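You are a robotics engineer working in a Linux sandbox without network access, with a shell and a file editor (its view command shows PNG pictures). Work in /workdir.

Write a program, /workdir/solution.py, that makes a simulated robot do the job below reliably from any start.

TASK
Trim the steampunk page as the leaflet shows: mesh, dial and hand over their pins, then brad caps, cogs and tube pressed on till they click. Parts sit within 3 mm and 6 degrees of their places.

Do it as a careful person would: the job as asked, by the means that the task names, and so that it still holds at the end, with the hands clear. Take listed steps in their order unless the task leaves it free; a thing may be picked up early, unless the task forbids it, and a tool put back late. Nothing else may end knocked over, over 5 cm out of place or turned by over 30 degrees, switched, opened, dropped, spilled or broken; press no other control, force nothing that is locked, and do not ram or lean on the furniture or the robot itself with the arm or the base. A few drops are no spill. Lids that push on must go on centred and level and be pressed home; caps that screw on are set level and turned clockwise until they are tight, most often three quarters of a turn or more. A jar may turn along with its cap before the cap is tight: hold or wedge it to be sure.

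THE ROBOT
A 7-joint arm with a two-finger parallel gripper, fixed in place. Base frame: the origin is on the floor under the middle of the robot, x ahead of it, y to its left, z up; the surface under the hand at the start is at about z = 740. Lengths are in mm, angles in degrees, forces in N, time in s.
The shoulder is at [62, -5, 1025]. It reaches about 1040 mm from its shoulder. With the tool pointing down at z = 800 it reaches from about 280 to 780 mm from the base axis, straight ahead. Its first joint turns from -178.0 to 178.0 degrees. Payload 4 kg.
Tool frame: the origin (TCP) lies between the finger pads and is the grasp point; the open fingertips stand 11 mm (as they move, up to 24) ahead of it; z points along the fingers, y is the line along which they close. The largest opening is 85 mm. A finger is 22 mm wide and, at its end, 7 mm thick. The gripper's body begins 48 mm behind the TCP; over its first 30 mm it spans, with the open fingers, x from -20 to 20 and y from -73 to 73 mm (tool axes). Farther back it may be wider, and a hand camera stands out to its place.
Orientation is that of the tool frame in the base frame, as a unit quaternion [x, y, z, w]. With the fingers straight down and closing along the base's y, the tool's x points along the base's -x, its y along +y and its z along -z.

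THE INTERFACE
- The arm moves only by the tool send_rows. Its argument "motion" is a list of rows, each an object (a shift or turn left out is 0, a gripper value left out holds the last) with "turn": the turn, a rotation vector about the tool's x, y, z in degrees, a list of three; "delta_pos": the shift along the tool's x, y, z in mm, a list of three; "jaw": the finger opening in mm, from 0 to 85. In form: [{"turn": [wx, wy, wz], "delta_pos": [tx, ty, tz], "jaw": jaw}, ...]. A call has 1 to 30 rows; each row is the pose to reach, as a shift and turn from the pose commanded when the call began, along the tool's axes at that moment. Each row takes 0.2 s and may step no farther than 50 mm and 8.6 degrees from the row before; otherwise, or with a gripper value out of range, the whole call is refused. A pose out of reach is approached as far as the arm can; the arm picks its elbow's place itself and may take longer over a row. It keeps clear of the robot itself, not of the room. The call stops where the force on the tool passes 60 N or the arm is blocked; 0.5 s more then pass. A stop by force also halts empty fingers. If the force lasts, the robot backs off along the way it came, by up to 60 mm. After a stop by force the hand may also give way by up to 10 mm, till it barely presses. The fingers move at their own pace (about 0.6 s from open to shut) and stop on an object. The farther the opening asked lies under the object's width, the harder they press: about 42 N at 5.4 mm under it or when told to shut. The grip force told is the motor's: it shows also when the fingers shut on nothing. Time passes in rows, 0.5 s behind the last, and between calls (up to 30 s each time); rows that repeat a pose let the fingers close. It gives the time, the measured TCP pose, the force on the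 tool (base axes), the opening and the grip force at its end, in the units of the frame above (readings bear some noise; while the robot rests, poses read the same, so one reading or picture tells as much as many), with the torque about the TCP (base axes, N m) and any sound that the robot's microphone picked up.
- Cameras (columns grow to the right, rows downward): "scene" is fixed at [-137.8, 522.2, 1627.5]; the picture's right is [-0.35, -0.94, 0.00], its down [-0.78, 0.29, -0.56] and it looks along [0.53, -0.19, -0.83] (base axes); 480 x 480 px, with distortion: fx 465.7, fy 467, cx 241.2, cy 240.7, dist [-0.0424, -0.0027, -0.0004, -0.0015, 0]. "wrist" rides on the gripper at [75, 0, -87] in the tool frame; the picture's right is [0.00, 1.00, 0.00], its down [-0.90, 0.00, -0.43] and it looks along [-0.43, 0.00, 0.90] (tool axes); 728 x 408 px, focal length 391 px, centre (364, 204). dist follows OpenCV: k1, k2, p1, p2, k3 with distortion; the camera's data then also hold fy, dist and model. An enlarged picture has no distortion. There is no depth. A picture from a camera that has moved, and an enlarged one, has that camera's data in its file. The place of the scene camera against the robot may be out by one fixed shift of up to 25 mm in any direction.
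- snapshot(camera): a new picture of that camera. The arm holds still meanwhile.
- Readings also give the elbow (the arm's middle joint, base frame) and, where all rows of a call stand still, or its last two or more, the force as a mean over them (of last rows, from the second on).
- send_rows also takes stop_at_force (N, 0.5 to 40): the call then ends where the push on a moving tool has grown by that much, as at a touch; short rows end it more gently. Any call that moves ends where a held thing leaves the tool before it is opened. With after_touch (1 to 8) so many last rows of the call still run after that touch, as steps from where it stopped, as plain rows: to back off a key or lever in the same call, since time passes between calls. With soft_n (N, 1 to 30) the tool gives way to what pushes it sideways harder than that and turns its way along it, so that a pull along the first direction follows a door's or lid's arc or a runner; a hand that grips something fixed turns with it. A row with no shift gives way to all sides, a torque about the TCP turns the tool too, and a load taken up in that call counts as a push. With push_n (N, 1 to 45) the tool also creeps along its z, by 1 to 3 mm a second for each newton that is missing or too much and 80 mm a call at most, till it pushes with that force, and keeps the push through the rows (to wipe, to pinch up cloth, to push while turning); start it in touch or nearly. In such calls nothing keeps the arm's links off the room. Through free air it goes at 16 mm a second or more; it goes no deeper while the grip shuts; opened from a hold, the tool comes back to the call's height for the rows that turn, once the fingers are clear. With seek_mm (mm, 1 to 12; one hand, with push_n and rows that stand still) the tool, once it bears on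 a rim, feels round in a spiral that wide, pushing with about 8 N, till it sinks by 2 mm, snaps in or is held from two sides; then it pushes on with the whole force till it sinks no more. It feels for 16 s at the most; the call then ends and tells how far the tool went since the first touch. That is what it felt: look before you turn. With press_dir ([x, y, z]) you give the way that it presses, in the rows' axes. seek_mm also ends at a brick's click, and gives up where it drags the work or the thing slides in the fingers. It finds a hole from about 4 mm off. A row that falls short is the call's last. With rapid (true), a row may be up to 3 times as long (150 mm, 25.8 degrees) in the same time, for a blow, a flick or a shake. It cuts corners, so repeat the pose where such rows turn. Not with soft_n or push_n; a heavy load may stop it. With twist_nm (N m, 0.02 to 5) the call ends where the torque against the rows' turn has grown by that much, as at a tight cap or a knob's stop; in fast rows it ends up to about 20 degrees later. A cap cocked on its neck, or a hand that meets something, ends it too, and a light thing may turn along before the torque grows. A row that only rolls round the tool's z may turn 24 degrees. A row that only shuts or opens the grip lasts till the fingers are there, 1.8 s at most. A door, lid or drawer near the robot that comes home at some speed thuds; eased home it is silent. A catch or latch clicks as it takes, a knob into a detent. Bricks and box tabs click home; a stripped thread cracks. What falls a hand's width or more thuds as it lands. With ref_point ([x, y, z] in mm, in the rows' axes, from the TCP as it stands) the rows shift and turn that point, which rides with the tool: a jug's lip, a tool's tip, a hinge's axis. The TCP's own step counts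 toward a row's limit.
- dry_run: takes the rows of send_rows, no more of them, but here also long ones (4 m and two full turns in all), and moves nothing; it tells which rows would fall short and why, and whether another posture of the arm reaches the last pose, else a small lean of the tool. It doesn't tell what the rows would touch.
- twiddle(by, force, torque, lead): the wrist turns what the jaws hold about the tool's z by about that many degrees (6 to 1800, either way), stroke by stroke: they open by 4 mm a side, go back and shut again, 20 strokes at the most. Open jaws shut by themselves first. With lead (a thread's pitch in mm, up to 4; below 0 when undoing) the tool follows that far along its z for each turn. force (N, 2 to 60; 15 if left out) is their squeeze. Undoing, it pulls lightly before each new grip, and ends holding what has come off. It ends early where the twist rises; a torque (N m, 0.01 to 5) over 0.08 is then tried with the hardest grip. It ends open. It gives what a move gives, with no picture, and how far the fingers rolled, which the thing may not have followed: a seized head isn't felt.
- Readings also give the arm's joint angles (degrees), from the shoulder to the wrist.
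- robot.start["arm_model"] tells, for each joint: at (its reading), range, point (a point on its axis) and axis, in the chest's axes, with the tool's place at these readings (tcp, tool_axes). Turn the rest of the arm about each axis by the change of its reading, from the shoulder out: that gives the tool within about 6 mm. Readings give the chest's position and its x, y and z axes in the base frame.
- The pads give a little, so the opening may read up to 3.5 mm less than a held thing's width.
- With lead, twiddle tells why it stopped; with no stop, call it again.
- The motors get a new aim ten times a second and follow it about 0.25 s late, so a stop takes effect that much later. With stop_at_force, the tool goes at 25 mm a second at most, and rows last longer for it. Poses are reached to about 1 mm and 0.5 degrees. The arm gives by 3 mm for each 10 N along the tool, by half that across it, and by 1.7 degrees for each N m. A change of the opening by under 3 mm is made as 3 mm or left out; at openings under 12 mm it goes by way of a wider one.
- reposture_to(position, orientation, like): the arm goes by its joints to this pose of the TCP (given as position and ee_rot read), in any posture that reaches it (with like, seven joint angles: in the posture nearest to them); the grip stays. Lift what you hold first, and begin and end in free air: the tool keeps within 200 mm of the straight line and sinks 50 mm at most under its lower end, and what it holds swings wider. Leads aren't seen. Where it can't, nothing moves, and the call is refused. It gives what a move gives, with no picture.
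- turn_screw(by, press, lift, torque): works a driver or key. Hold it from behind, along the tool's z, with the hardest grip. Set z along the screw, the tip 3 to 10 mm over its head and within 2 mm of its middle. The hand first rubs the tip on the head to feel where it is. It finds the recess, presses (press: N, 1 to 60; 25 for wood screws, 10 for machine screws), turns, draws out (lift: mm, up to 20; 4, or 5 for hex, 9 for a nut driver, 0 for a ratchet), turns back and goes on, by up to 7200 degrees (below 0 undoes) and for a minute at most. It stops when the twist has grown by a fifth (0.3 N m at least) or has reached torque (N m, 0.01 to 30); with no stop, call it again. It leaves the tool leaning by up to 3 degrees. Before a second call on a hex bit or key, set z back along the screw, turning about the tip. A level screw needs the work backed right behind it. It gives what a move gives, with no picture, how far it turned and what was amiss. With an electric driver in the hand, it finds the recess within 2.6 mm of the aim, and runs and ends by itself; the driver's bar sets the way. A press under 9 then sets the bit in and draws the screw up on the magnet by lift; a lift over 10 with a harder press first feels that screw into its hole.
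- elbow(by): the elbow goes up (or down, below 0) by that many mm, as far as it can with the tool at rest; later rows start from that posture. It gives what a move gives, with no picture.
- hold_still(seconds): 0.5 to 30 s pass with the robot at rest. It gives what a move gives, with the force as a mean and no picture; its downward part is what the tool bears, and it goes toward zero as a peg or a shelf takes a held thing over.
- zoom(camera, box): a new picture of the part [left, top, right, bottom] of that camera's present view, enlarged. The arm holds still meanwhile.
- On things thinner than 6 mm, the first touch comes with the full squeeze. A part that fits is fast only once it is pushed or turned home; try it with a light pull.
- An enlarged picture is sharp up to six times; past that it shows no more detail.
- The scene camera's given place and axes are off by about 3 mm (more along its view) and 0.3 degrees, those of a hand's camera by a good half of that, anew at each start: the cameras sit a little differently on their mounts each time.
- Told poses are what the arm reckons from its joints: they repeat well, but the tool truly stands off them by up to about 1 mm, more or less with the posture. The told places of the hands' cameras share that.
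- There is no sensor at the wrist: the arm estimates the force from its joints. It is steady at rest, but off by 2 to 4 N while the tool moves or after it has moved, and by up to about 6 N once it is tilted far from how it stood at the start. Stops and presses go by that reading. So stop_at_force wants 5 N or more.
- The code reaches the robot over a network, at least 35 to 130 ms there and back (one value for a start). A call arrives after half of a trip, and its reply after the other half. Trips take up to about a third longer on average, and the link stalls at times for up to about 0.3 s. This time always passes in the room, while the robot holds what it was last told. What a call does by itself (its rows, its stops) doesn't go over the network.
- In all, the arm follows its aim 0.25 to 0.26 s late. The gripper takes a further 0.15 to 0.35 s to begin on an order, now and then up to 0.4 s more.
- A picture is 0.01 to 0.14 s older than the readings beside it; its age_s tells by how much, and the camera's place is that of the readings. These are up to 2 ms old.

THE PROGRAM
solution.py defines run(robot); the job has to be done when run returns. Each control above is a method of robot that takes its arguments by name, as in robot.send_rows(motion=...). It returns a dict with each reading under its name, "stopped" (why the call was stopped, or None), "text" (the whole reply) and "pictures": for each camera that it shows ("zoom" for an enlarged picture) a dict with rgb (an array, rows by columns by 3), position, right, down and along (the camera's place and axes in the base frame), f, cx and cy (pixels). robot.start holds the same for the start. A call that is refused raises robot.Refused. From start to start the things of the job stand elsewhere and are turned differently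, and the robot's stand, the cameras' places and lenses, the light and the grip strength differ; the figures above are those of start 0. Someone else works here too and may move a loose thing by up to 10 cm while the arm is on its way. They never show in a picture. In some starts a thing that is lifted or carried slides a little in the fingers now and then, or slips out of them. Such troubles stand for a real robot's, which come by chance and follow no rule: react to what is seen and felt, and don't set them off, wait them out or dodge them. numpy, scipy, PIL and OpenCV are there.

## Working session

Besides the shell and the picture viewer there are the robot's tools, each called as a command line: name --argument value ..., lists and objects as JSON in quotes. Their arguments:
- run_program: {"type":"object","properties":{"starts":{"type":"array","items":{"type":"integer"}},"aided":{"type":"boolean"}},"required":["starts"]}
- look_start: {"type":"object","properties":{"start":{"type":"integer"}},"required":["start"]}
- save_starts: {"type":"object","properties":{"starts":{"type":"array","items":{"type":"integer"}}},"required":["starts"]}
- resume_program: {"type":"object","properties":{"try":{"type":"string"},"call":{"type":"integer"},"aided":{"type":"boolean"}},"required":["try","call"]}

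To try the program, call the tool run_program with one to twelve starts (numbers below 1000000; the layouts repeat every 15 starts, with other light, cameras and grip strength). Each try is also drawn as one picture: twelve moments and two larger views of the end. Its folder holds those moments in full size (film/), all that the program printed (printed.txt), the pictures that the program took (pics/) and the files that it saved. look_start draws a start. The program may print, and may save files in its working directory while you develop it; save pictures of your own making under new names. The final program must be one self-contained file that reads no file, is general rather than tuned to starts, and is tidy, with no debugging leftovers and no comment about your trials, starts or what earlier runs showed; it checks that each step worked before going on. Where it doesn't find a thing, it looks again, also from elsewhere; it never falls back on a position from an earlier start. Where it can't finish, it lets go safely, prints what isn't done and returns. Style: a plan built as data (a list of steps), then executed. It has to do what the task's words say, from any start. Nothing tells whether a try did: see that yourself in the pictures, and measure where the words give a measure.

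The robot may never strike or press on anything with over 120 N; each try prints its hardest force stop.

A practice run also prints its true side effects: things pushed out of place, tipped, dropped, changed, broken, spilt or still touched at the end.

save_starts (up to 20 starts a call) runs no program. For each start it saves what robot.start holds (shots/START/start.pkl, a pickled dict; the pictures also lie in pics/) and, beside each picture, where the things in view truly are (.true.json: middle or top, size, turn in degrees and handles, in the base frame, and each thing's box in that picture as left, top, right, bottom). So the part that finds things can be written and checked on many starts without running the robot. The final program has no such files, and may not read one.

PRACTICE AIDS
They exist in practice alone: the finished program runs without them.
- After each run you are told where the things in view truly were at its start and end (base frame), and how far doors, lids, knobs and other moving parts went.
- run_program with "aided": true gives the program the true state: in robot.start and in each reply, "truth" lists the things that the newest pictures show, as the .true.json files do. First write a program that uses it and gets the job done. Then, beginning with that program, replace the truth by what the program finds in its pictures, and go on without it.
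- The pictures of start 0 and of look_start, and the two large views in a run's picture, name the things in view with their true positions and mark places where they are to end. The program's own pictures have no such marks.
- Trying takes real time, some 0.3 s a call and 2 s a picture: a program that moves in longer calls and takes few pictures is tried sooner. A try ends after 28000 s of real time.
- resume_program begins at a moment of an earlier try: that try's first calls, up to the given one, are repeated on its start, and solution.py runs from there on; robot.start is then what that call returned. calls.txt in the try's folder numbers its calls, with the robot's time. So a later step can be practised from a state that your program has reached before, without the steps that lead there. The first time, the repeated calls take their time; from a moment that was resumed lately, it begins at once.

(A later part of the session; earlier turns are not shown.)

```bash
cd /workdir; cat src/g_job.py src/h_fit.py
```

```text
# ---------------------------------------------------------------- looking about

class Bench:
    """What is known of the table, and the ways to move over it and look at it."""

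    def __init__(self, robot):
        self.robot, self.arm = robot, Arm(robot)
        self.kin, self.kinds, self.artwork = self.arm.kin, make_kinds(), page_shape()
        self.page, self.leaflet = None, [(-330, 165), (330, 165)]
        self.things, self.held, self.load = [], None, np.zeros((0, 3))
        self.last_glance, self.duds = None, []

    def ground(self, without=None):
        return Ground(self.page, self.leaflet, [t for t in self.things if t is not without and t is not self.held])

    def above(self, T):
        """The pose straight over T at which the fingers and their load pass over everything."""
        points = np.vstack([hand_points(min(self.arm.width, 20), self.arm.width), self.load])
        return shift(z=max(0, self.page[2, 3] + CRUISE - apply(T, points)[:, 2].min())) @ T

    def rise(self):
        raised = self.above(self.arm.aim)
        if self.arm.misses(raised, 4):
            self.arm.line(raised, 15)

    def travel(self, goal, jaw=None):
        """Takes the hand through free air to the goal."""
        arm, q = self.arm, self.kin.posture(goal)
        if q is None:
            raise Trouble('out of reach')
        self.rise()
        self.mind_load()
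        ground, points = self.ground(), np.vstack([hand_points(max(arm.width, jaw or 0)), self.load])
        start, end = arm.aim[:3, 3], goal[:3, 3]
        turns = Rot.from_matrix([self.kin.forward(arm.q + s * (q - arm.q))[0][:3, :3] for s in np.linspace(0, 1, 13)])
        sweep = np.degrees((turns[:-1].inv() * turns[1:]).magnitude()).max() * 12
        for detour in (0, 20, 40, 80, 140):
            bulge = detour * unit(apply(self.page, (0, -60, 200)) - (start + end) / 2)
            n = math.ceil(max(1, sweep / 6.5, (norm(end - start) + 3.2 * detour) / 42))
            path = np.array([pose(self.kin.forward(arm.q + s * (q - arm.q))[0][:3, :3], start + s * (end - start) + bulge * math.sin(math.pi * s))
                             for s in np.arange(1, n) / n] + [goal] * 2)
            if ground.clearance(path, points, 5).min() > min(10, ground.clearance(np.array([arm.T, goal]), points, 5).min() - 1):
                break
        stopped = arm.follow(list(path), jaw)
        if detour or stopped or arm.misses(goal, 2): print('      travel', n, detour, offset(goal, arm.T).round(1), np.degrees(arm.q - q).round(), stopped)  #DEV
        self.mind_load()
        if not stopped and arm.misses(goal, 3):
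            arm.line(shift(z=70) @ arm.aim)
            arm.reposture(shift(z=70) @ goal, q)
            arm.line(goal, 20)
            print('      reposture', offset(goal, arm.T).round(1), np.degrees(arm.q - q).round())  #DEV
        elif abs(arm.q[2]) > math.radians(35):
            print('      elbow', np.degrees(arm.q).round(), arm.reply['elbow'], end=' ')  #DEV
            arm.note(self.robot.elbow(by=150), goal)
            print(offset(goal, arm.T).round(1), np.degrees(arm.q).round(), arm.reply['elbow'])  #DEV
        self.mind_load()
        if arm.misses(goal, 3):
            raise Trouble('the hand did not get there')

    def mind_load(self):
        if self.held and not self.arm.gripping():
            self.things.remove(self.held)
            self.held, self.load = None, np.zeros((0, 3))
            raise Trouble('it slipped out of the fingers')

    def stances(self, point, distance, sides=(0,), yaws=None, tilt=0):
        """Tool poses of one orientation from which the hand camera sees the point, one for each
        of the angles off to its side."""
        ground, points = self.ground(), hand_points(85)
        outward, now, best = bearing(point), bearing(-self.arm.T[:3, 0]), None
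        for lean in (0, 15, -15, 30):
            for yaw in outward + np.arange(60, 301, 30) if yaws is None else yaws:
                R = turn('z', outward) @ turn('y', -lean) @ down(yaw - outward, tilt)
                rays = [R @ self.arm.camera[:3, :3] @ unit(np.array([math.tan(math.radians(s)), -0.2, 1])) for s in sides]
                poses = [pose(R, point - distance * ray - R @ self.arm.camera[:3, 3]) for ray in rays]
                postures = [self.kin.posture(T) for T in poses]
                if ground.clearance(np.array(poses), points, 8).min() > 8 and all(q is not None for q in postures):
                    cost = max(map(self.kin.strain, postures)) + abs(lean) / 15 + abs((yaw - now + 180) % 360 - 180) / 120
                    if best is None or cost < best[0]:
                        best = cost, poses
            if best is not None and best[0] < 1 + abs(lean) / 15:
                break
        if best is None:
            raise Trouble('no place to look from')
        return sorted(best[1], key=lambda T: norm(T[:3, 3] - self.arm.T[:3, 3]))

    def look(self, point, distance, field=None, **how):
        views = []
        for T in self.stances(point, distance, **how):
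            self.travel(T, 85)
            views.append(self.arm.snap(point, field))
        return views

    def find_page(self):
        """Looks from high up where the scene camera suggests, then all round."""
        guesses = [T[:2, 3] for T in spot_page(View(self.robot.snapshot(camera='scene')['pictures']['scene']))]
        for at in guesses[:1] + [polar(r, a) for r in (540, 440) for a in (45, 20, 70, -5, -30, -55, 95, -80)]:
            goal = pose(down(bearing(at)), (*(unit(at) * np.clip(norm(at) - 130, 330, 560)), TABLE_TOP + 340))
            q = self.kin.posture(goal)
            if q is not None:
                self.arm.reposture(goal, q)
                score, T = locate_page(self.artwork, self.arm.snap())
                if score > 0.35:
                    self.page = T
                    return self.calibrate()
        raise Trouble('the page was not found')

    def calibrate(self):
        """Finds the page's exact pose and how the hand camera sits on its mount."""
        views, back = [], bearing(self.page[:3, 3]) + 180
        for yaw, tilt, distance in ((-110, -25, 200), (-70, 25, 190), (0, -5, 220), (70, 25, 190), (110, -25, 200)):
            views += self.look(self.page[:3, 3], distance, yaws=[back + yaw, back + 0.7 * yaw], tilt=tilt)
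        found = []
        for v in views:
            points, target, normal, weight = v.match(self.artwork, fit(self.artwork, [v], self.page, 6, spread=(8, 8, 5, .5, .5, 2)), 2)
            found.append((v, *(a[weight > 0.3] for a in (points, target, normal))))

        def misses(x):
            out = [x[:6] / (2, 2, 2, .2, .2, .2), Rot.from_matrix((self.page @ nudge(x[6:12]))[:3, :3]).as_euler('xyz', degrees=True)[:2] / 0.05, x[12:] / 0.15]
            for (v, points, target, normal), stray in zip(found, x[12:].reshape(-1, 3)):
                uv = v.project(apply(self.page @ nudge(x[6:12]), points) + stray, v.told @ nudge(x[:6]))
                out.append(((uv - target) * normal).sum(1))
            return np.concatenate(out)

        x = least_squares(misses, np.zeros(12 + 3 * len(views)), loss='soft_l1').x
        self.arm.mount, self.page = nudge(x[:6]), self.page @ nudge(x[6:12])
        print('calibrated', x[:6].round(2), self.page[:3, 3].round(2), Rot.from_matrix(self.page[:3, :3]).as_euler('xyz', degrees=True).round(2), np.abs(x[12:]).max().round(2), [len(f[1]) for f in found])  #DEV

    def glance(self):
        """The page from straight above, always seen from the same place."""
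        return Survey(self.look(self.page[:3, 3], 350, 215, yaws=[bearing(self.page[:3, 0])], tilt=-20), self.page)

    def survey(self, wide=False):
        """Looks over the board, the table round it and the page, and lists the loose parts anew."""
        yaw, views = bearing(self.page[:3, 0]), []
        stations = [(x, 0) for x in range(-340, 341, 170)]
        if wide:
            stations = [(-340, 150), (-500, 150), (-500, -30)] + stations + [(500, -30), (500, 150), (340, 150)]
        for at in stations[::-1 if apply(inv(self.page), self.arm.T[:3, 3])[0] > 0 else 1]:
            with contextlib.suppress(Trouble):
                views += self.look(apply(self.page, (*at, 0)), 390, 255, yaws=[yaw, yaw + 180], tilt=-10)
        if self.last_glance is None:
            bare = apply(self.page, [(x, y, BOARD) for x in np.r_[-300:-110:10, 120:310:10] for y in range(-140, 141, 10)])
            self.arm.wood[:] = np.median(np.vstack([v.sample(uv)[v.shows(uv)] for v in views for uv in [v.project(bare)]]), 0)
        table, page = Survey(views, self.page), self.glance()
        page.compare(self.last_glance or page)
        self.last_glance = self.last_glance or page
        self.leaflet = table.leaflet()
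        table.blank(box(191, 255))
        self.things = [t for t in self.things if t.placed]
        ground = self.ground()
        for kind in self.kinds.values():
            loose = kind.count - sum(t.kind is kind for t in self.things)
            found = sorted(table.seek(kind, ground) + page.seek(kind, ground, 0.4), key=lambda f: -f[0]) if loose else []
            for score, T in found:
                thing = Thing(kind, T)
                taken = [t.middle for t in self.things + self.duds if t.kind is kind]
                if loose and all(norm(thing.middle - at) > 11 for at in taken):
                    loose -= 1
                    self.things.append(thing)
                    table.explain(thing)
                    print('  seen', kind.name, '%.2f' % score, apply(inv(self.page), thing.middle).round())  #DEV

    def inspect(self, thing):
        """Looks closely at a loose part from two sides; says whether it is there."""
        kind, centre = thing.kind, thing.middle
        score, T = locate(kind, self.look(centre, 180, kind.field, sides=(-24, 24)), centre, self.ground(thing))
        print('  close', kind.name, '%.2f' % score, apply(inv(self.page), apply(T, kind.shape.middle)).round(1), 'tilt %.0f' % slant(T[:3, 2]))  #DEV
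        if score < 0.35:
            self.things.remove(thing)
            self.duds.append(thing)
            return False
        thing.T = T
        return True

    def find(self, kind):
        """A loose part of this kind, seen from close by."""
        for wide in (None, False, False, True, True):
            if wide is not None:
                self.survey(wide)
            for thing in [t for t in self.things if t.kind is kind and not t.placed]:
                if self.inspect(thing):
                    return thing
        raise Trouble('it was not found')


# ---------------------------------------------------------------- fitting the parts

@dataclass(eq=False)
class Step:
    part: str
    place: tuple  # on the page
    yaw: float
    entry: float  # how far over its place the part clears its pins or clips
    click: bool


PLAN = [Step('mesh', (-50, 35, 0), 0, 10.2, False),
        Step('dial', (40, 62, 0), 0, 24, False),
        Step('hand', (40, 62, 8), 30, 16, False),
        Step('cap', (-50, 71, 2.4), 0, 7.8, True),
        Step('cap', (-50, -1, 2.4), 0, 7.8, True),
        Step('cap', (40, 62, 16), 0, 8, True),
        Step('large cog', (50, -70, 2), 0, 8.2, True),
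        Step('middle cog', (16.4, -36.4, 2), 0, 8.2, True),
        Step('small cog', (44.7, -16.6, 2), 0, 8.2, True),
        Step('tube', (-46, -88, 11.2), 0, 7, True)]


class Fitter(Bench):
    """Takes parts up, puts them on the page and presses them home."""

    def seat(self, step, page=None):
        return (self.page if page is None else page) @ pose(turn('z', step.yaw) @ self.kinds[step.part].rest, step.place)

    def take(self, thing, grip):
        """Picks the thing up; it is looked at once more from just above."""
        arm, kind = self.arm, thing.kind
        self.travel(self.above(thing.T @ grip.hold @ shift(z=-12)), 85)
        view = arm.snap(thing.middle, kind.field)
        T = fit(kind.shape, [view], thing.T, 1.6, spread=(0.6, 0.6, 0.2, 0.3, 0.3, 1))
        print('   pre %.2f' % agreement(kind.shape, [view], T), offset(thing.T, T).round(1))  #DEV
        if agreement(kind.shape, [view], T) < 0.3:
            raise Trouble('it has moved')
        thing.T = kind.nearest(T, thing.T)
        at = thing.T @ grip.hold
        thing.tried.append(at)
        arm.jaws(grip.opening)
        if arm.creep([at @ shift(z=-12), at @ shift(z=-5), at]):
            if arm.misses(at, 2.5):
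                raise Trouble('the fingers met something')
            arm.line(shift(z=0.3) @ arm.aim)
        arm.jaws(grip.width - kind.squeeze)
        print('   gripped', offset(at, arm.T).round(1), arm.width, arm.reply['grasp_force'], arm.reply['contact_force'])  #DEV
        if not arm.gripping() or abs(arm.width - grip.width + 0.5) > 3:
            raise Trouble('the fingers missed it')
        inside = inv(arm.T) @ thing.T
        inside[1, 3] = inv(grip.hold)[1, 3]
        self.carry(thing, inside)
        arm.line(shift(z=8) @ arm.aim, 3)
        self.rise()
        self.mind_load()
        thing.tried.clear()

    def carry(self, thing, inside):
        """Notes that the thing is in the fingers at that pose of the tool frame."""
        self.held, self.inside, self.load = thing, inside, apply(inside, thing.kind.points)

    def gauge(self):
        """Sees how the held thing sits in the fingers."""
        arm, kind = self.arm, self.held.kind
        before = arm.T @ self.inside
        score, T = locate_held(kind, arm.snap(apply(before, kind.shape.middle), 0.9 * kind.field), before)
        print('   gauge %.2f' % score, ((inv(arm.T) @ T)[:3, 3] - self.inside[:3, 3]).round(1), offset(before, T)[3:].round(1))  #DEV
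        if score < 0.3:
            raise Trouble('it sits badly in the fingers')
        self.carry(self.held, inv(arm.T) @ T)

    def sight_page(self):
        """The page's pose as the hand camera sees it from here."""
        view = self.arm.snap()
        for thing in self.things:
            view.hide(apply(self.arm.T @ self.inside if thing is self.held else thing.T, thing.kind.points))
        page = fit(self.artwork, [view], self.page, 2.5, spread=(1.5, 1.5, 0.3, 0.02, 0.02, 0.2))
        print('   page %.2f' % agreement(self.artwork, [view], page), offset(self.page, page).round(1))  #DEV
        return page

    def let_go(self):
        """Opens the fingers a little and draws them away."""
        arm = self.arm
        arm.jaws(arm.width + 7)
        if self.held:
            self.held.T = arm.T @ self.inside
        self.held, self.load = None, np.zeros((0, 3))
        arm.line(arm.aim @ shift(z=-12), 5)
        self.rise()

    def put_on(self, step, grip):
        """Lowers the held part over its pins or into its clips and lets it go."""
        arm, kind = self.arm, self.held.kind
        hover = shift(z=step.entry + 12) @ grip.seat @ inv(self.inside)
        self.travel(self.above(hover))
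        for attempt in range(4):
            arm.creep([hover, hover])
            self.mind_load()
            self.gauge()
            home = kind.nearest(self.seat(step, self.sight_page()), arm.T @ self.inside) @ inv(self.inside)
            hover = shift(z=step.entry + 8) @ home
            arm.line(hover, 5)
            self.mind_load()
            arm.creep([shift(z=step.entry + 2) @ home, shift(z=-0.3) @ home])
            self.mind_load()
            left = arm.T[2, 3] - home[2, 3]
            print('   down', (arm.T[:3, 3] - home[:3, 3]).round(1), arm.reply['contact_force'])  #DEV
            if left < max(3.5, step.entry - 5):
                return self.let_go()
            arm.line(hover, 5)
        raise Trouble('it did not go onto its place')

    def spare_seats(self, thing):
        """Ways to set the thing down on a bare spot of the board, each with its cost."""
        kind, ground = thing.kind, self.ground(thing)
        disc = np.vstack([np.c_[circle(r), np.zeros(72)] for r in np.arange(2, kind.shape.radius + 28, 4)])
        spots = [self.page @ shift(x, y, BOARD) for x in range(-280, 281, 10) for y in range(-110, 111, 10) if abs(x) > 130]
        spots = np.array([T for T in spots if 420 < norm(T[:2, 3]) < 680])
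        rough = np.abs(ground.clearance(spots, disc)) + np.abs(ground.clearance(spots @ shift(x=0.1), disc, 2))
        spot = spots[np.argmin(200 * rough + norm(spots[:, :3, 3] - thing.middle, axis=1)), :3, 3]
        ways = [(kind.rest, 0)] + [(turn('z', -side) @ turn('x', tilt) @ turn('z', side) @ kind.rest, cost)
                                   for tilt, cost in kind.topples for side in range(0, 360, 20)]
        if norm(spot - thing.middle) > 25:
            ways.append((thing.T[:3, :3], 2.5))
        seats = []
        for (R, cost), yaw in itertools.product(ways, range(0, 360, 90)):
            R = turn('z', yaw + bearing(spot)) @ R
            seats.append((pose(R, spot - (R @ kind.shape.middle) * (1, 1, 0) - (0, 0, (kind.points @ R[2]).min())), cost, 2.0))
        return seats

    def put_aside(self, seat):
        """Sets the held part down on the board."""
        arm = self.arm
        self.travel(self.above(seat @ inv(self.inside)))
        with contextlib.suppress(Trouble):
            self.gauge()
        rest = shift(z=self.page[2, 3] + BOARD - apply(arm.aim, self.load)[:, 2].min()) @ arm.aim
        arm.creep([shift(z=8) @ rest, rest])
        self.mind_load()
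        self.let_go()

    def make_safe(self):
        """After a mishap: leaves the fingers empty and in free air."""
        with contextlib.suppress(Trouble):
            if self.held:
                self.held.T = self.arm.T @ self.inside
                seats = self.spare_seats(self.held)
                self.put_aside(max((s[0] for s in seats), key=lambda T: np.trace(T[:3, :3].T @ self.held.T[:3, :3])))
        if self.arm.gripping() or self.held:
            self.let_go()
        self.rise()

    def fetch(self, step):
        """Gets a part for the step into the fingers. One that lies awkwardly is first set down
        somewhere better."""
        kind = self.kinds[step.part]
        seats = [(self.seat(step) @ S, 0, 2.5) for S in kind.same]
        for _ in range(4):
            thing = self.find(kind)
            ground = self.ground(thing)
            grip = choose_grip(thing, seats, ground, self.kin, 2.8)
            spare = None if grip else choose_grip(thing, self.spare_seats(thing), ground, self.kin, 9)
            if not spare:
                grip = grip or choose_grip(thing, seats, ground, self.kin, 9)
                if not grip:
                    break
                self.take(thing, grip)
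                return grip
            self.take(thing, spare)
            self.put_aside(spare.seat)
        raise Trouble('there is no way to take it')

    def press(self, step):
        """Presses on the part with the shut fingertips, harder and harder, until it clicks."""
        arm, kind, seat = self.arm, self.kinds[step.part], self.seat(step)
        top = np.r_[seat[:2, 3], apply(seat, kind.points)[:, 2].max() + fingertip(0)]
        poses = [pose(down(bearing(self.page[:3, 0]) + yaw), top) for yaw in (0, 180)]
        at = min(poses, key=lambda T: self.kin.strain(self.kin.posture(T)) + norm(offset(arm.T, T)[3:]) / 180)
        self.travel(self.above(at), 0)
        arm.creep([shift(z=8) @ at, shift(z=-3) @ at])
        print('   touch', (arm.T[:3, 3] - top).round(1), arm.reply['contact_force'])  #DEV
        across = np.zeros(3)
        for force in (10, 18, 26, 33, 39, 45, 45):
            if arm.clicks > 0:
                break
            arm.push(force, across)
            across = 0.12 * np.array(arm.reply['contact_force']) * (1, 1, 0)
            print('   push', force, (arm.T[:3, 3] - top).round(1), arm.reply['contact_force'])  #DEV
        arm.push(2)
        print('   eased', (arm.T[:3, 3] - top).round(1), arm.reply['contact_force'])  #DEV
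        arm.line(shift(z=10) @ arm.aim, 4)
        print('   lifted', (arm.T[:3, 3] - top).round(1), arm.reply['contact_force'])  #DEV
        self.rise()

    def sits(self, step, thing, proud=1.5):
        """Looks from two sides whether the thing is at its place, at most proud mm too high."""
        kind, seat = thing.kind, self.seat(step)
        views = self.look(apply(seat, kind.shape.middle), 180, max(100, kind.field), sides=(-24, 24))
        page = fit(self.artwork, views, self.page, 1.6, spread=(1, 1, 1, 0.02, 0.02, 0.1))
        for other, view in itertools.product(self.things, views):
            if other.placed and other.T[2, 3] > seat[2, 3] + 1 and norm(other.middle - thing.middle) < 40:
                view.hide(apply(other.T, other.kind.points))
        T = max((fit(kind.shape, views, shift(z=z) @ seat @ S, 2.5) for z in (0, 2) for S in [np.eye(4), *kind.twins]),
                key=lambda T: agreement(kind.shape, views, T))
        seat = self.seat(step, page)
        thing.T = T = kind.nearest(T, seat)
        off, angle = T[:3, 3] - seat[:3, 3], norm(offset(seat, T)[3:])
        print('   check %.2f' % agreement(kind.shape, views, T), off.round(1), offset(seat, T)[3:].round(1), offset(self.page, page)[:3].round(1))  #DEV
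        return agreement(kind.shape, views, T) > 0.4 and norm(off[:2]) < 2 and abs(off[2]) < proud and angle < 4.5 + 1.5 * proud * step.click

    def do(self, step):
        """Fits one part and makes sure of it."""
        grip = self.fetch(step)
        thing, self.arm.clicks = self.held, 0
        self.put_on(step, grip)
        if not self.sits(step, thing, 3 if step.click else 1.5):
            raise Trouble('it does not sit right')
        if step.click:
            self.press(step)
            if self.arm.clicks < 1 or not self.sits(step, thing):
                raise Trouble('it did not click home')
        thing.placed, self.duds = True, []
        self.last_glance = self.glance()
        return thing


def run(robot):
    fitter = Fitter(robot)
    fitter.find_page()
    fitter.survey()
    done = {}
    for step in PLAN:
        print('==', step.part, fitter.arm.reply['t'])  #DEV
        for attempt in range(6):
            try:
                done[step] = fitter.do(step)
                break
            except Trouble as trouble:
                print('TROUBLE', trouble)  #DEV
                fitter.make_safe()
    print('== final', fitter.arm.reply['t'])  #DEV
    for step, thing in done.items():
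        print(step.part, fitter.sits(step, thing))
```

```bash
cd /workdir; cat dev/hooks.py dev/main.py dev/lib2.py; ls runs; ls runs/013_start0 | head -30; ls shots
```

```text
import pickle, time, traceback
np.set_printoptions(suppress=True, precision=2, linewidth=200)
class Tape:
    def __init__(s, robot):
        s.robot, s.start, s.Refused, s.log = robot, robot.start, robot.Refused, []
        s.truth = {}
        s.see(robot.start)
    def see(s, r):
        if r.get('truth'): s.last_truth = r['truth']
    def __getattr__(s, name):
        def call(**kw):
            try:
                r = getattr(s.robot, name)(**kw)
            except s.Refused as e:
                s.log.append((name, kw, 'refused: %s' % e)); print('REFUSED', name, e); raise
            s.log.append((name, kw, r)); s.see(r)
            return r
        return call
    def save(s):
        def pack(r):
            if isinstance(r, dict) and r.get('pictures'):
                r = dict(r, pictures={k: dict(p, rgb=cv2.imencode('.png', p['rgb'])[1]) for k, p in r['pictures'].items()})
            return r
        pickle.dump((pack(s.start), [(n, k, pack(r)) for n, k, r in s.log]), open('tape.pkl', 'wb'))
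import builtins
_log = []
import re
def print(*a, end='\n'):
    _log.append(re.sub(r' +', ' ', re.sub(r'np.(float|int)\d\d|array', '', ' '.join(map(str, a)))) + end)
    open('log.txt', 'w').write(''.join(_log))
_run = run
def run(robot):
    robot = Tape(robot)
    try:
        _run(robot)
    except Exception:
        traceback.print_exc(); print(traceback.format_exc())
    robot.save()
import glob,sys,os,json,pickle,time
exec(''.join(open(f).read() for f in sorted(glob.glob('/workdir/src/*.py'))))
np.set_printoptions(suppress=True,precision=2,linewidth=190)
_s=open('/workdir/dev/lib.py').read()
exec(_s[_s.index('def loadv'):])
def mkview(d):
    v=View.__new__(View); v.__dict__.update(d); v.blurs={}; return v
def truth(s):
    d=json.load(open(f'/workdir/shots/{s}/pics/000_scene.true.json'))
    return d if isinstance(d,list) else d['things'] if 'things' in d else d[list(d)[0]]
def truepage(L):
    m=[t for t in L if 'patch' in t['name']][0]
    return pose(turn('z', m['yaw']), m['centre']) @ shift(165, -65, 753 - m['centre'][2])
class Fake:
    class Refused(Exception): pass
    def __init__(s,n):
        s.start=pickle.load(open(f'/workdir/shots/{n}/start.pkl','rb')); s.k=Kinematics(s.start); s.q=s.k.q0.copy(); s.T=s.k.tool.copy(); s.w=85; s.t=0
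    def rep(s): return dict(stopped=None,text='',t=s.t,position=s.T[:3,3].copy(),ee_rot=Rot.from_matrix(s.T[:3,:3]).as_quat(),gripper_width=s.w,**{'joint angles':np.degrees(s.q)})
    def send_rows(s,motion,**kw):
        T0=s.T; prev=np.eye(4); assert len(motion)<=30
        for r in motion:
            N=nudge(np.r_[r['delta_pos'],r['turn']]); x=offset(prev,N); prev=N
            assert norm(x[:3])<=50 and norm(x[3:])<=8.6,x
            q=s.k.solve(T0@N,s.q,margin=0,tidy=.3); s.w=r.get('jaw',s.w); s.t+=.2
            if q is None: print('   SHORT'); break
            s.q,s.T=q,T0@N
        return s.rep()
    def reposture_to(s,position,orientation,like):
        s.q=np.radians(like); s.T=pose(Rot.from_quat(orientation).as_matrix(),position); return s.rep()
    def snapshot(s,camera): return dict(pictures=s.start['pictures'])
    def zoom(s,camera,box): return dict(pictures=dict(zoom=s.start['pictures'][camera]))
def dataset():
    out={}
    for f in sorted(glob.glob('/workdir/runs/00[89]_start*/data.pkl')):
        d=pickle.load(open(f,'rb')); n=int(f.split('start')[1].split('/')[0])
        d['cal']=[mkview(v) for v in d['cal']]; d['survey']=[mkview(v) for v in d['survey']]
        d['close']=[(a,t,[mkview(v) for v in vs]) for a,t,vs in d['close']]
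        out[n]=d
    return out
def ortho(v,page,x0,x1,y0,y1,res=1.,z=-4):
    X,Y=np.meshgrid(np.arange(x0,x1,res),np.arange(y1,y0,-res))
    uv=v.project(apply(page,np.stack([X,Y,X*0+z],-1)))
    return v.sample(uv,.5),v.shows(uv)
NAMES={'patch':'mesh','dial':'dial','watch hand':'hand','brad':'cap','large':'large cog','middle':'middle cog','small':'small cog','tube':'tube'}
def kname(n):
    for k,v in NAMES.items():
        if k in n: return v
def nearest_truth(a,t,vs):
    c=[x for x in t if kname(x['name'])==kname(a)]
    if not c: return None
    return min(c,key=lambda x:norm(vs[0].project(np.array(x['centre']))-vs[0].size/2))
def tape(name):
    f=sorted(glob.glob(f'/workdir/runs/{name}*/tape.pkl'))[-1]
    st,log=pickle.load(open(f,'rb'))
    for r in [st]+[r for n,k,r in log]:
        if isinstance(r,dict):
            for p in r.get('pictures',{}).values(): p['enc']=p.pop('rgb')
    return st,log
def img(r):
    p=list(r['pictures'].values())[-1]; return cv2.imdecode(p['enc'],1)
def pic(r):
    p=list(r['pictures'].values())[-1]; return dict(p,rgb=img(r))
def extra(r): return [l for l in r['text'].splitlines() if not l.startswith(('t:','position','chest','elbow','joint','ee_rot','wrist_t','contact_f','gripper_w','grasp_f','mean force','picture'))]
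class Replay:
    class Refused(Exception): pass
    class End(Exception): pass
    def __init__(s,name,until=10**9):
        st,s.log=tape(name); s.i=0; s.until=until; s.start=s.open(st)
    def open(s,r): return dict(r,pictures={k:dict(p,rgb=cv2.imdecode(p['enc'],1)) for k,p in r.get('pictures',{}).items()})
    def __getattr__(s,name):
        def call(**kw):
            if s.i>=min(s.until,len(s.log)): raise s.End()
            n,k,r=s.log[s.i]; s.i+=1
            assert n==name,(s.i,n,name)
            if isinstance(r,str): raise s.Refused(r)
            return s.open(r)
        return call
002_start1
003_start10
004_start10
005_start3
007_start11
008_start11
008_start14
008_start5
008_start9
009_start15
009_start16
009_start17
009_start18
009_start19
009_start21
009_start22
009_start23
009_start25
009_start27
009_start28
010_start0
011_start0
012_start0
013_start0
013_start1
013_start2
calls.txt
film
film.png
log.txt
pics
printed.txt
solution.py
tape.pkl
0
1
10
11
12
13
14
15
2
20
26
3
4
41
5
6
7
8
9
```

```bash
cd /workdir; cat runs/013_start0/log.txt | cut -c1-170
```

```text
 elbow [ 89. 64. 51. 60. -22. 83. -112.] [73.9, 378.9, 1207.1] [ 0.1 0.3 0.4 -0.1 0.3 0.1] [ 82. 59. 31. 60. -6. 80. -122.] [117.1, 358.0, 1238.9]
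 elbow [ 7. 49. -40. 92. 5. 46. 86.] [372.0, 30.1, 1305.9] [ 0. -0.1 -0. 0.3 -0.1 -0.1] [ 18. 43. -19. 93. -16. 48. 104.] [333.9, 85.0, 1333.0]
calibrated [-0.44 -0.1 -0.87 0.12 0.05 -0.07] [378.38 413.47 752.65] [ 0.02 -0.03 -44.98] 0.23 [2088, 2316, 1785, 1874, 2039]
 seen mesh 0.70 [-165. 65. 5.]
 seen dial 0.65 [322. 115. -0.]
 seen large cog 0.55 [-155. -45. 3.]
 seen middle cog 0.63 [-298. 20. 3.]
 seen tube 0.59 [-291. 135. 3.]
 seen small cog 0.47 [-204. -115. 3.]
 seen hand 0.60 [248. 57. 0.]
 seen cap 0.67 [ 126. -128. 2.]
 seen cap 0.64 [287. -53. 2.]
 seen cap 0.58 [ 31. -158. -7.]
== mesh 45.7
 close mesh 0.87 [-165.3 65.1 5.2] tilt 0
 grip cost 1.84 ((0.0), (0.0), (61), ([ 0. , 0. , -1.49]), (7.7), (-0.3))
 pre 0.84 [ 0. -0.3 -0.1 -0.1 0.1 0. ]
 gripped [ 0.3 -0.5 -0. 0. 0.1 -0.3] 50.1 23.9 [0.1, 0.3, 0.4]
 gauge 0.83 [-0.4 -0. 0.2] [-0.1 -0.5 0.2]
 page 0.88 [0. 0. 0. 0. 0. 0.]
 down [ 0.5 -0. 0.7] [-1.2, -1.9, 2.6]
 check 0.87 [ 7.3 6.3 -0.2] [ 0.2 -0. -0.1] [-0.1 0.4 0.3]
TROUBLE it does not sit right
 close mesh 0.87 [-49.3 35.6 0.5] tilt 0
 grip cost 2.80 None
 grip cost 9.00 None
 grip cost 9.00 None
TROUBLE there is no way to take it
 close mesh 0.93 [-49.2 35.8 1.2] tilt 0
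 grip cost 2.80 None
 grip cost 3.22 ((0.0), (0.0), (61), ([ 0. , 0. , -0.79]), (0.4), (0.4))
 pre 0.84 [ 0.4 -0.1 -0.2 -0.2 0. 0. ]
 gripped [ 0.7 -1. -2.8 0. 0.4 -0.1] 45.9 0.1 [-0.6, -1.9, 2.5]
TROUBLE the fingers missed it
 close mesh 0.92 [-50.2 35.6 1.2] tilt 0
 grip cost 2.80 None
 grip cost 3.64 ((0.0), (0.0), (61), ([ 0. , 0. , -0.79]), (0.4), (0.4))
 elbow [ 39. 53. -36. 77. 33. 60. 145.] [324.9, 204.0, 1280.8] [ 0. -0.1 -0. 0.2 0.2 0.1] [ 54. 48. -6. 78. 6. 55. 164.] [248.1, 247.1, 1308.0]
 pre 0.86 [ 0.1 0.3 -0.2 0.1 0. 0. ]
 gripped [-1.2 0.8 -3.5 0. 0. -0. ] 41.7 0.5 [-1.8, -0.3, 4.8]
TROUBLE the fingers missed it
 close mesh 0.94 [-51.1 35.5 1.2] tilt 0
 grip cost 2.80 None
 grip cost 4.02 ((0.0), (0.0), (61), ([ 0. , 0. , -0.79]), (0.4), (0.4))
 elbow [ 76. 51. 36. 79. -32. 60. 11.] [148.1, 317.1, 1287.0] [ 0.3 0.1 -0.3 0.2 -0.2 -0. ] [ 68. 48. 20. 79. -18. 56. 1.] [184.9, 288.9, 1304.0]
 pre 0.84 [-0.1 -0.2 -0.2 -0.2 0. 0. ]
 gripped [ 0.9 0. -2.6 0.1 -0.1 0.2] 45.1 0.4 [0.6, -2.0, 3.5]
TROUBLE the fingers missed it
 close mesh 0.93 [-50.4 35.6 1.2] tilt 0
 grip cost 2.80 None
 grip cost 4.44 ((0.0), (0.0), (61), ([ 0. , 0. , -0.79]), (0.4), (0.4))
 pre 0.87 [ 0.3 0.3 -0.2 0.1 0. -0. ]
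 gripped [-0.8 0.6 -2.5 0.1 -0.4 -0.1] 45.1 0.5 [-1.3, -2.5, 4.5]
TROUBLE the fingers missed it
== dial 186.1
 close dial 0.84 [321. 116.6 -2.6] tilt 15
 grip cost 1.01 ((15.0), (0.0), (66), ([ 0. , 0. , -2.92]), (0.9), (0.8))
 pre 0.91 [-0.2 -0.1 -0.3 -0.1 0.2 0. ]
 gripped [ 0.2 -0. 0.1 0.1 -0.1 0.3] 54.0 25.8 [-1.8, -1.9, 1.3]
 gauge 0.89 [ 0.1 -0.1 0.1] [-0.1 -0.2 -0.2]
 page 0.89 [-0.5 -0. 0.2 0. -0. 0. ]
 down [-0.4 -0.4 0.1] [-0.7, -0.7, -0.1]
 check 0.89 [-0.4 -0.1 0.3] [ 0. 0. -0.2] [-0.2 -0.2 -0.1]
== hand 239.9
 close hand 0.96 [248.6 56.5 0. ] tilt 0
 grip cost 0.80 ((0.0), (0.0), (23.4), ([ 0. , 0. , -2.9]), (1.0), (1.1))
 elbow [ 51. 59. 53. 72. -47. 71. -107.] [296.0, 276.2, 1237.0] [ 0.2 -0. 0.1 -0.2 -0.3 -0.1] [ 38. 52. 23. 71. -21. 61. -122.] [324.7, 200.0, 1283.0]
 pre 0.93 [-0.1 0.2 -0.1 -0. -0.2 0.4]
 gripped [-0.2 0.2 -0.2 -0.3 -0. -0.2] 12.0 19.2 [1.7, -1.1, 0.1]
 elbow [ 27. 57. -44. 74. 40. 65. 101.] [377.1, 149.9, 1258.1] [ 0.1 -0.2 0.2 -0. -0.1 0.2] [ 46. 49. -4. 75. 3. 56. 125.] [286.0, 222.0, 1302.1]
 gauge 0.78 [-0.3 0.3 0.1] [-0.1 -0.4 -1.5]
 page 0.91 [-0.6 -0.2 -0. 0. -0. -0. ]
 down [-0.2 0.3 -0.1] [-0.3, -1.7, 0.3]
 check 0.77 [0.1 0.1 0.1] [ 1.4 -0.7 -1.6] [-0.4 -0.3 -0. ]
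== cap 301.6
 close cap 0.90 [ 125.8 -128. 2. ] tilt 0
 grip cost 0.52 ((0.0), (0.0), (24.6), ([ 0. , 0. , -3.59]), (1.2), (1.3))
 pre 0.86 [-0. 0.2 -0. -0.1 -0.1 -0. ]
 gripped [-0.3 0.2 0.2 -0.3 -0.2 -0.1] 13.2 41.9 [-0.6, -1.1, 1.4]
 gauge 0.81 [-0. -0.1 0.3] [-0.5 -0.1 -0. ]
 page 0.78 [-0.4 -0.2 -0.1 0. -0. -0.1]
 down [0.3 0.2 0.8] [-0.9, -1.5, 4.1]
 check 0.75 [0.3 0.2 1. ] [-0.2 -0.1 -0. ] [-0.2 -0.3 0.1]
 ! stopped in row 17: the force on the tool changed by as much [0.2, -3.1, 1.4]
 touch [0.2 0.3 2. ] [0.2, -3.1, 1.4]
 push 10 [0.4 0.7 1.5] [-1.4, -5.6, 9.8]
 ! snap [-2.6, -6.1, 17.3]
 push 18 [0.7 0.8 0.4] [-2.6, -6.1, 17.3]
 eased [ 0.2 -0.2 0.5] [0.2, -2.0, 2.6]
 lifted [ 0.1 -0.7 9.1] [-2.2, -1.8, -1.6]
 check 0.79 [-0.1 0. -0.1] [-0.3 0.9 0. ] [-0.2 0.2 -0.2]
== cap 356.4
 close cap 0.80 [288. -53. 2.] tilt 0
 grip cost 0.52 ((0.0), (0.0), (24.6), ([ 0. , 0. , -3.59]), (1.2), (1.3))
 elbow [ 46. 49. 47. 91. -40. 58. -6.] [285.9, 226.9, 1298.0] [ 0.1 0.2 0.2 -0. -0.2 0. ] [ 30. 43. 18. 90. -16. 50. -25.] [310.0, 139.9, 1333.1]
 pre 0.85 [-0.1 -0.1 -0. -0.1 -0. -0. ]
 gripped [-0.2 -0.3 -0. -0. -0.3 0. ] 13.7 24.8 [0.0, -0.4, 0.2]
 ! stopped in row 8: the held thing left the tool; the commande [1.1, -3.1, 1.5]
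 travel 20 0 [-207.6 80.7 1.4 0.3 -0.4 80.6] [-21. -4. 7. 8. -6. -4. -51.] stopped in row 8: the held thing left the tool; the commanded pose is now the measured one
TROUBLE it slipped out of the fingers
 close cap 0.94 [ 31.9 -157.8 -7. ] tilt 0
 grip cost 0.64 ((0.0), (0.0), (24.6), ([ 3.5 , 0. , -3.59]), (1.2), (1.3))
 pre 0.91 [ 0.2 0.1 0. -0. -0. 0. ]
 gripped [ 0.2 0. 0. -0.1 -0.1 -0.1] 13.2 41.9 [-1.0, -1.6, 1.1]
 gauge 0.84 [-0.2 -0. 0.4] [-0.4 0.2 0. ]
 page 0.85 [-0.4 -0. 0.2 0. 0. -0.1]
 down [ 0.3 -0.1 0.3] [0.0, -1.2, 1.3]
 check 0.84 [0.3 0.1 1. ] [-0.6 0.2 0. ] [-0.3 0.3 0. ]
 ! stopped in row 17: the force on the tool changed by as much [-2.3, -1.3, 0.7]
 touch [0.9 0.4 2.1] [-2.3, -1.3, 0.7]
 push 10 [1. 0.5 1.6] [-3.4, -2.5, 9.8]
 push 18 [1.2 0.8 1. ] [-4.8, -4.7, 18.6]
 ! snap [-3.8, -6.1, 25.6]
 push 26 [0.9 0.3 0.2] [-3.8, -6.1, 25.6]
 eased [-0.3 -0.2 0.7] [0.3, -0.2, 2.1]
 lifted [-0.9 -0.7 9.5] [0.5, -2.9, -1.0]
 check 0.86 [ 0. 0.1 -0.2] [-0.1 0.5 0. ] [-0.2 0.2 -0.2]
== cap 441.8
 seen mesh 0.13 [-153. -41. -3.]
 seen large cog 0.17 [-298. 21. 3.]
 seen middle cog 0.23 [-204. -116. 3.]
 seen tube 0.60 [-291. 135. 3.]
 seen cap 0.58 [225. -45. 2.]
 close cap 0.70 [224. -43.9 1.7] tilt 167
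 grip cost 2.80 None
 grip cost 5.16 ((37.0), (15.0), (24.6), ([-7. , -0. , -3.59]), (1.6), (-0.1))
 elbow [ 64. 70. 57. 62. -21. 89. -116.] [243.9, 352.9, 1162.0] [-0.4 -0.2 -0.1 0.1 -0.1 -0.4] [ 47. 61. 12. 61. 14. 87. -140.] [314.9, 267.0, 1226.9]
 pre 0.90 [ 0. 0.4 -0. -0. -0. -0. ]
 gripped [-0.5 -0.2 -0.6 -0.2 -0.1 -0.1] 13.7 25.1 [0.4, 2.2, 0.0]
 elbow [ 14. 50. -42. 90. 51. 66. 40.] [374.1, 70.0, 1296.1] [-0.2 0.3 0.1 -0.2 0.2 0.1] [ 30. 43. -13. 90. 29. 54. 56.] [313.0, 137.9, 1330.9]
 gauge 0.97 [-1.9 -0.1 1.1] [ 0.4 -0.4 -0. ]
 close cap 0.54 [215.1 -40.6 2.5] tilt 87
 grip cost 2.80 None
 grip cost 2.74 ((47.0), (7.0), (24.6), ([ 7. , 0. , -3.59]), (1.1), (1.7))
 pre 0.88 [ 0.2 0.2 0. -0. -0.1 0. ]
 gripped [-0.1 0.1 -0.3 -0. -0.1 0.2] 13.2 31.0 [-1.6, -4.5, 1.5]
 gauge 0.84 [-0.1 -0.2 -0.1] [ 0.4 -0.2 -0. ]
 close cap 0.83 [226.5 -42.5 1.5] tilt 1
 grip cost 0.59 ((1.0), (0.0), (24.6), ([ 0. , 0. , -2.89]), (1.2), (1.6))
 pre 0.84 [ 0. -0. 0. 0.1 -0. -0. ]
 gripped [-0.2 -0.1 -0.1 -0.1 -0.1 -0.2] 13.2 41.1 [-0.3, -2.6, 2.2]
 elbow [ 66. 52. 36. 75. -32. 62. -130.] [202.9, 303.9, 1278.9] [ 0.1 -0.3 0.6 0.2 0.1 -0.3] [ 60. 50. 25. 75. -22. 59. -137.] [225.8, 279.9, 1291.0]
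 gauge 0.84 [-0.1 0. 0.3] [ 1.2 -0.1 -0. ]
 page 0.86 [-0.1 0.2 -0.1 0. 0. -0. ]
 down [0.1 0.6 0.7] [0.1, -3.0, 4.3]
 check 0.83 [-0. 0.2 1.6] [-0.2 0.5 -0. ] [-0.3 0. -0.1]
 ! stopped in row 11: the force on the tool changed by as much [-3.4, -1.6, 3.4]
 touch [0. 0.2 2.5] [-3.4, -1.6, 3.4]
 push 10 [0.2 0.4 2.1] [-5.1, -3.6, 10.5]
 ! snap [-4.9, -5.5, 17.9]
 push 18 [0.6 0.7 1. ] [-4.9, -5.5, 17.9]
 eased [-0.9 -0.9 1.3] [-3.6, -1.8, 1.3]
 lifted [-0.8 -0.4 11.4] [-0.6, -2.6, -1.6]
 check 0.86 [0. 0. 0.5] [ 0.5 -0.5 0. ] [-0.2 0.2 0. ]
 elbow [ 10. 40. -44. 73. 7. 75. 87.] [324.3, 37.1, 1351.1] [-0.5 0.2 0.4 -0.2 0. 0.3] [ 26. 34. -11. 74. -14. 76. 103.] [271.9, 97.1, 1375.0]
== large cog 604.6
 close large cog 0.20 [-298.6 20.1 3. ] tilt 0
 seen mesh 0.13 [-131. -38. -3.]
 seen middle cog 0.64 [-298. 20. 3.]
 seen tube 0.61 [-291. 135. 3.]
 seen small cog 0.45 [-204. -115. 3.]
 seen mesh 0.13 [-170. -32. -3.]
 seen middle cog 0.63 [-298. 21. 3.]
 seen tube 0.59 [-291. 135. 3.]
 seen small cog 0.48 [-204. -116. 3.]
 seen mesh 0.13 [-140. -43. -3.]
 seen large cog 0.18 [-288. 12. 3.]
 seen middle cog 0.25 [-203. -117. 3.]
 seen tube 0.59 [-290. 135. 3.]
 close large cog 0.15 [-286.6 12.2 3. ] tilt 0
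 seen mesh 0.13 [-154. -41. -3.]
 seen large cog 0.16 [-310. 38. 3.]
 seen middle cog 0.24 [-202. -113. 3.]
 seen tube 0.63 [-290. 136. 3.]
 close large cog 0.16 [-305.8 32.6 3. ] tilt 0
TROUBLE it was not found
 seen mesh 0.13 [-130. -45. -3.]
 seen middle cog 0.64 [-298. 20. 3.]
 seen tube 0.58 [-290. 135. 3.]
 seen small cog 0.45 [-203. -115. 3.]
 seen mesh 0.13 [-135. -44. -3.]
 seen middle cog 0.63 [-298. 21. 3.]
 seen tube 0.59 [-291. 135. 3.]
 seen small cog 0.50 [-203. -115. 3.]
 seen mesh 0.13 [-133. -43. -3.]
 seen middle cog 0.64 [-298. 21. 3.]
 seen tube 0.58 [-290. 135. 3.]
 seen small cog 0.51 [-203. -115. 3.]
 seen mesh 0.13 [-131. -39. -3.]
 seen middle cog 0.62 [-298. 20. 3.]
 seen tube 0.59 [-291. 135. 3.]
 seen small cog 0.47 [-203. -115. 3.]
TROUBLE it was not found
 seen mesh 0.13 [-294. 12. -3.]
 seen large cog 0.54 [-155. -45. 3.]
 seen middle cog 0.23 [-202. -113. 3.]
 seen tube 0.58 [-291. 135. 3.]
 close large cog 0.90 [-155.2 -44.8 3. ] tilt 0
 grip cost 0.65 ((0.0), (0.0), (24.6), ([ 0. , 0. , -2.89]), (4.3), (6.2))
 elbow [ 97. 50. 47. 90. -41. 59. -96.] [28.0, 323.1, 1293.1] [ 0.2 -0.1 0.3 0.3 -0. -0.3] [ 83. 44. 22. 89. -20. 51. -112.] [99.0, 290.0, 1327.1]
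 pre 0.85 [ 0. -0.3 0.1 0.1 0. 0. ]
 gripped [ 0.1 0.1 -0. 0.2 0.1 -0.3] 13.7 41.9 [0.3, 0.5, 0.5]
 gauge 0.78 [-0.4 -0. 0.1] [-0. -0.2 -3.4]
 page 0.84 [-0.1 0.4 0.2 -0. 0. -0.1]
 down [0.1 0.3 1.2] [-0.8, -2.7, 4.2]
 check 0.83 [ 0.1 -0.1 1.4] [ 0. -0.1 -0.1] [-0.2 0.4 0.2]
 ! stopped in row 14: the force on the tool changed by as much [0.3, -3.5, 1.8]
 touch [-0.1 -0.4 4. ] [0.3, -3.5, 1.8]
 push 10 [ 0.1 -0. 3.7] [-1.2, -4.8, 9.6]
 push 18 [0.1 0.1 3.5] [-2.3, -5.2, 17.1]
 push 26 [0.4 0.1 3.5] [-4.1, -6.2, 26.9]
 ! snap [-4.9, -7.7, 33.3]
 push 33 [ 0.3 -0. 2.4] [-4.9, -7.7, 33.3]
 eased [-0.5 -1.8 3. ] [-0.5, -1.9, 2.4]
 lifted [-0.8 -1.9 12.3] [-1.3, -2.6, -0.8]
 check 0.87 [-0. 0.1 0.1] [ 0. 0. -0.2] [-0. 0.1 -0. ]
 elbow [ 12. 38. -39. 73. 3. 75. 90.] [313.9, 46.1, 1357.0] [ 0.1 -0.6 0.3 -0.1 0.1 0.2] [ 24. 34. -15. 74. -12. 76. 102.] [276.1, 91.1, 1374.0]
== middle cog 892.9
 close middle cog 0.23 [-203.7 -116.5 3. ] tilt 0
 seen mesh 0.12 [-294. 12. -3.]
 seen tube 0.57 [-290. 135. 3.]
 seen small cog 0.48 [-204. -115. 3.]
 seen mesh 0.11 [-303. 27. -3.]
 seen tube 0.59 [-291. 135. 3.]
 seen small cog 0.49 [-204. -115. 3.]
 seen mesh 0.12 [-294. 12. -3.]
 seen tube 0.59 [-290. 135. 3.]
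 seen small cog 0.50 [-203. -115. 3.]
 seen mesh 0.12 [-303. 28. -3.]
 seen tube 0.57 [-290. 135. 3.]
 seen small cog 0.50 [-203. -115. 3.]
TROUBLE it was not found
 seen mesh 0.12 [-303. 27. -3.]
 seen tube 0.59 [-291. 135. 3.]
 seen small cog 0.47 [-203. -115. 3.]
 seen mesh 0.11 [-294. 12. -3.]
 seen tube 0.59 [-291. 135. 3.]
 seen small cog 0.48 [-204. -115. 3.]
 seen mesh 0.12 [-303. 27. -3.]
 seen tube 0.58 [-291. 135. 3.]
 seen small cog 0.50 [-203. -115. 3.]
 seen mesh 0.11 [-294. 11. -3.]
 seen tube 0.59 [-290. 135. 3.]
 seen small cog 0.45 [-203. -115. 3.]
TROUBLE it was not found
 seen mesh 0.12 [-294. 12. -3.]
 seen tube 0.60 [-291. 135. 3.]
 seen small cog 0.50 [-203. -115. 3.]
 seen mesh 0.12 [-294. 12. -3.]
 seen tube 0.59 [-291. 135. 3.]
 seen small cog 0.47 [-203. -115. 3.]
 seen mesh 0.12 [-294. 12. -3.]
 seen tube 0.63 [-290. 136. 3.]
 seen small cog 0.50 [-204. -115. 3.]
 seen mesh 0.12 [-303. 27. -3.]
 seen tube 0.62 [-290. 136. 3.]
 seen small cog 0.50 [-204. -115. 3.]
TROUBLE it was not found
 seen mesh 0.13 [-303. 27. -3.]
 seen tube 0.61 [-291. 135. 3.]
 seen small cog 0.49 [-203. -115. 3.]
 seen mesh 0.12 [-303. 27. -3.]
 seen tube 0.59 [-291. 135. 3.]
 seen small cog 0.49 [-203. -115. 3.]
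 seen mesh 0.11 [-303. 28. -3.]
 seen tube 0.60 [-290. 135. 3.]
 seen small cog 0.45 [-204. -115. 3.]
 seen mesh 0.12 [-294. 12. -3.]
 seen tube 0.62 [-290. 136. 3.]
 seen small cog 0.51 [-203. -115. 3.]
TROUBLE it was not found
 seen mesh 0.12 [-294. 12. -3.]
 seen tube 0.57 [-290. 135. 3.]
 seen small cog 0.48 [-204. -116. 3.]
 seen mesh 0.12 [-294. 11. -3.]
 seen tube 0.59 [-291. 135. 3.]
 seen small cog 0.49 [-204. -115. 3.]
 seen mesh 0.12 [-303. 27. -3.]
 seen tube 0.62 [-290. 136. 3.]
 seen small cog 0.51 [-203. -115. 3.]
 seen mesh 0.11 [-295. 12. -3.]
 seen tube 0.58 [-290. 135. 3.]
 seen small cog 0.50 [-203. -115. 3.]
TROUBLE it was not found
 seen mesh 0.12 [-303. 28. -3.]
 seen tube 0.59 [-291. 135. 3.]
 seen small cog 0.48 [-203. -115. 3.]
 elbow [ 13. 38. -36. 73. 1. 75. 92.] [310.1, 50.1, 1359.8] [ 0.7 0.2 -1.3 -0.3 0.2 -0. ] [ 26. 34. -10. 74. -15. 77. 104.] [269.8, 98.9, 1376.0]
 seen mesh 0.11 [-294. 12. -3.]
 seen tube 0.59 [-291. 135. 3.]
 seen small cog 0.47 [-204. -115. 3.]
 seen mesh 0.12 [-303. 27. -3.]
 seen tube 0.60 [-291. 135. 3.]
 seen small cog 0.45 [-203. -116. 3.]
 seen mesh 0.12 [-294. 12. -3.]
 seen tube 0.62 [-290. 136. 3.]
 seen small cog 0.50 [-204. -115. 3.]
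TROUBLE it was not found
== small cog 1431.6
 close small cog 0.74 [-203.4 -115.7 3.4] tilt 0
 grip cost 0.65 ((0.0), (0.0), (24.6), ([ 0. , 0. , -2.89]), (4.6), (6.2))
 elbow [ 107. 46. 47. 98. -40. 54. -102.] [-24.0, 292.0, 1316.0] [-0.2 -0.4 -0.2 0.1 -0.1 -0. ] [ 89. 39. 16. 98. -15. 45. -124.] [69.0, 267.0, 1350.0]
 pre 0.76 [ 0.1 -0. -0.1 -0.1 -0. -0. ]
 gripped [ 0.1 -0. -0.1 0.1 -0.2 -0.2] 13.7 41.6 [-1.3, -2.2, 0.2]
 gauge 0.59 [0.3 0. 0.2] [-0.2 0.1 0.3]
 page 0.81 [-0. 0.2 -0.1 -0. 0. 0. ]
 down [ 0.5 -0. 1.3] [-0.9, -0.9, 2.8]
 check 0.73 [ 0.1 -0.4 1.2] [-0.1 0.1 0.3] [-0.2 0.3 0.1]
 ! stopped in row 15: the force on the tool changed by as much [-1.8, -2.5, 0.1]
 touch [ 0.4 -0.2 3.9] [-1.8, -2.5, 0.1]
 push 10 [0.7 0.4 3.5] [-3.6, -4.6, 10.4]
 push 18 [0.6 0.6 3.3] [-3.8, -5.4, 19.3]
 push 26 [0.7 0.6 3.1] [-5.3, -7.2, 26.4]
 ! snap [-5.9, -7.3, 32.7]
 push 33 [0.4 0.4 2.4] [-5.9, -7.3, 32.7]
 eased [-1.2 -1.7 2.8] [0.1, 0.0, 2.1]
 lifted [-1.5 -2.1 11.7] [-0.8, -3.5, -1.0]
 check 0.74 [-0. 0. 0.1] [ 0. -0. 0.3] [ 0.1 -0.1 -0.2]
 elbow [ 10. 40. -43. 73. 6. 76. 88.] [324.2, 39.1, 1350.0] [-0.2 0.5 0.4 0.2 -0. 0.1] [ 26. 34. -11. 74. -14. 77. 103.] [272.0, 98.7, 1373.9]
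== tube 1507.3
 close tube 0.76 [-290.2 134.9 2.9] tilt 90
 grip cost 0.21 ((10.0), (0.0), (24), ([ 0. , -0. , -2.19]), (2.2), (9.0))
 pre 0.87 [-0.1 -0.1 -0.1 0.2 0.2 0. ]
 gripped [ 0.1 0.6 0.7 -0.1 0.1 0.2] 14.0 26.7 [-2.2, -3.7, 0.5]
 gauge 0.84 [ 0. 0.4 -0.2] [-0.2 0.6 0. ]
 page 0.79 [-0.1 -0.1 0.3 -0. 0. -0. ]
 down [ 0.4 0.1 -0.3] [0.5, -2.3, 0.6]
 check 0.82 [ 0.1 -0.8 -0. ] [0. 0. 0.] [-0.1 0.2 -0. ]
 ! stopped in row 16: the force on the tool changed by as much [-1.8, -0.9, 0.2]
 touch [ 0.5 0.1 -0. ] [-1.8, -0.9, 0.2]
 push 10 [ 1. 1.1 -0.2] [-1.6, -2.9, 10.7]
 push 18 [ 0.8 0.9 -0.4] [-1.5, -4.2, 17.0]
 ! snap [-3.4, -5.3, 25.1]
 push 26 [ 0.9 1.2 -0.4] [-3.4, -5.3, 25.1]
 eased [ 0.1 -0.2 0.1] [-0.7, -0.6, 2.6]
 lifted [-0. -1.5 8.6] [-0.2, -1.8, -1.1]
 check 0.79 [ 0.1 -0.1 0.4] [ 0. -0. -0.] [-0.1 0.4 0.2]
== final 1573.2
 check 0.84 [-0.3 -0.1 0.3] [ 0.1 -0.2 -0.2] [-0.1 0.3 0. ]
dial True
 check 0.88 [-0.2 0.3 0.5] [-0.4 0.6 2.3] [ 0. 0.2 -0. ]
hand True
 check 0.79 [-0.1 0. -0. ] [-0.4 1.2 0. ] [-0.1 0.3 0.1]
cap True
 check 0.80 [-0.2 0.1 -0.1] [-0.3 1.5 -0. ] [-0.2 0.3 0. ]
cap True
 check 0.83 [ 0. -0.1 0.4] [ 0.2 -0.4 -0. ] [-0. 0.3 -0.1]
cap True
 check 0.84 [ 0. 0. -0.] [ 0.1 -0.1 -0.2] [-0. 0.4 -0.1]
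large cog True
 check 0.70 [-0. 0. 0.2] [0.1 0.1 0.4] [-0.2 0.2 0. ]
small cog True
 check 0.79 [-0.1 0.1 0.3] [ 0. 0.2 -0. ] [-0.3 0.2 0.2]
tube True
```

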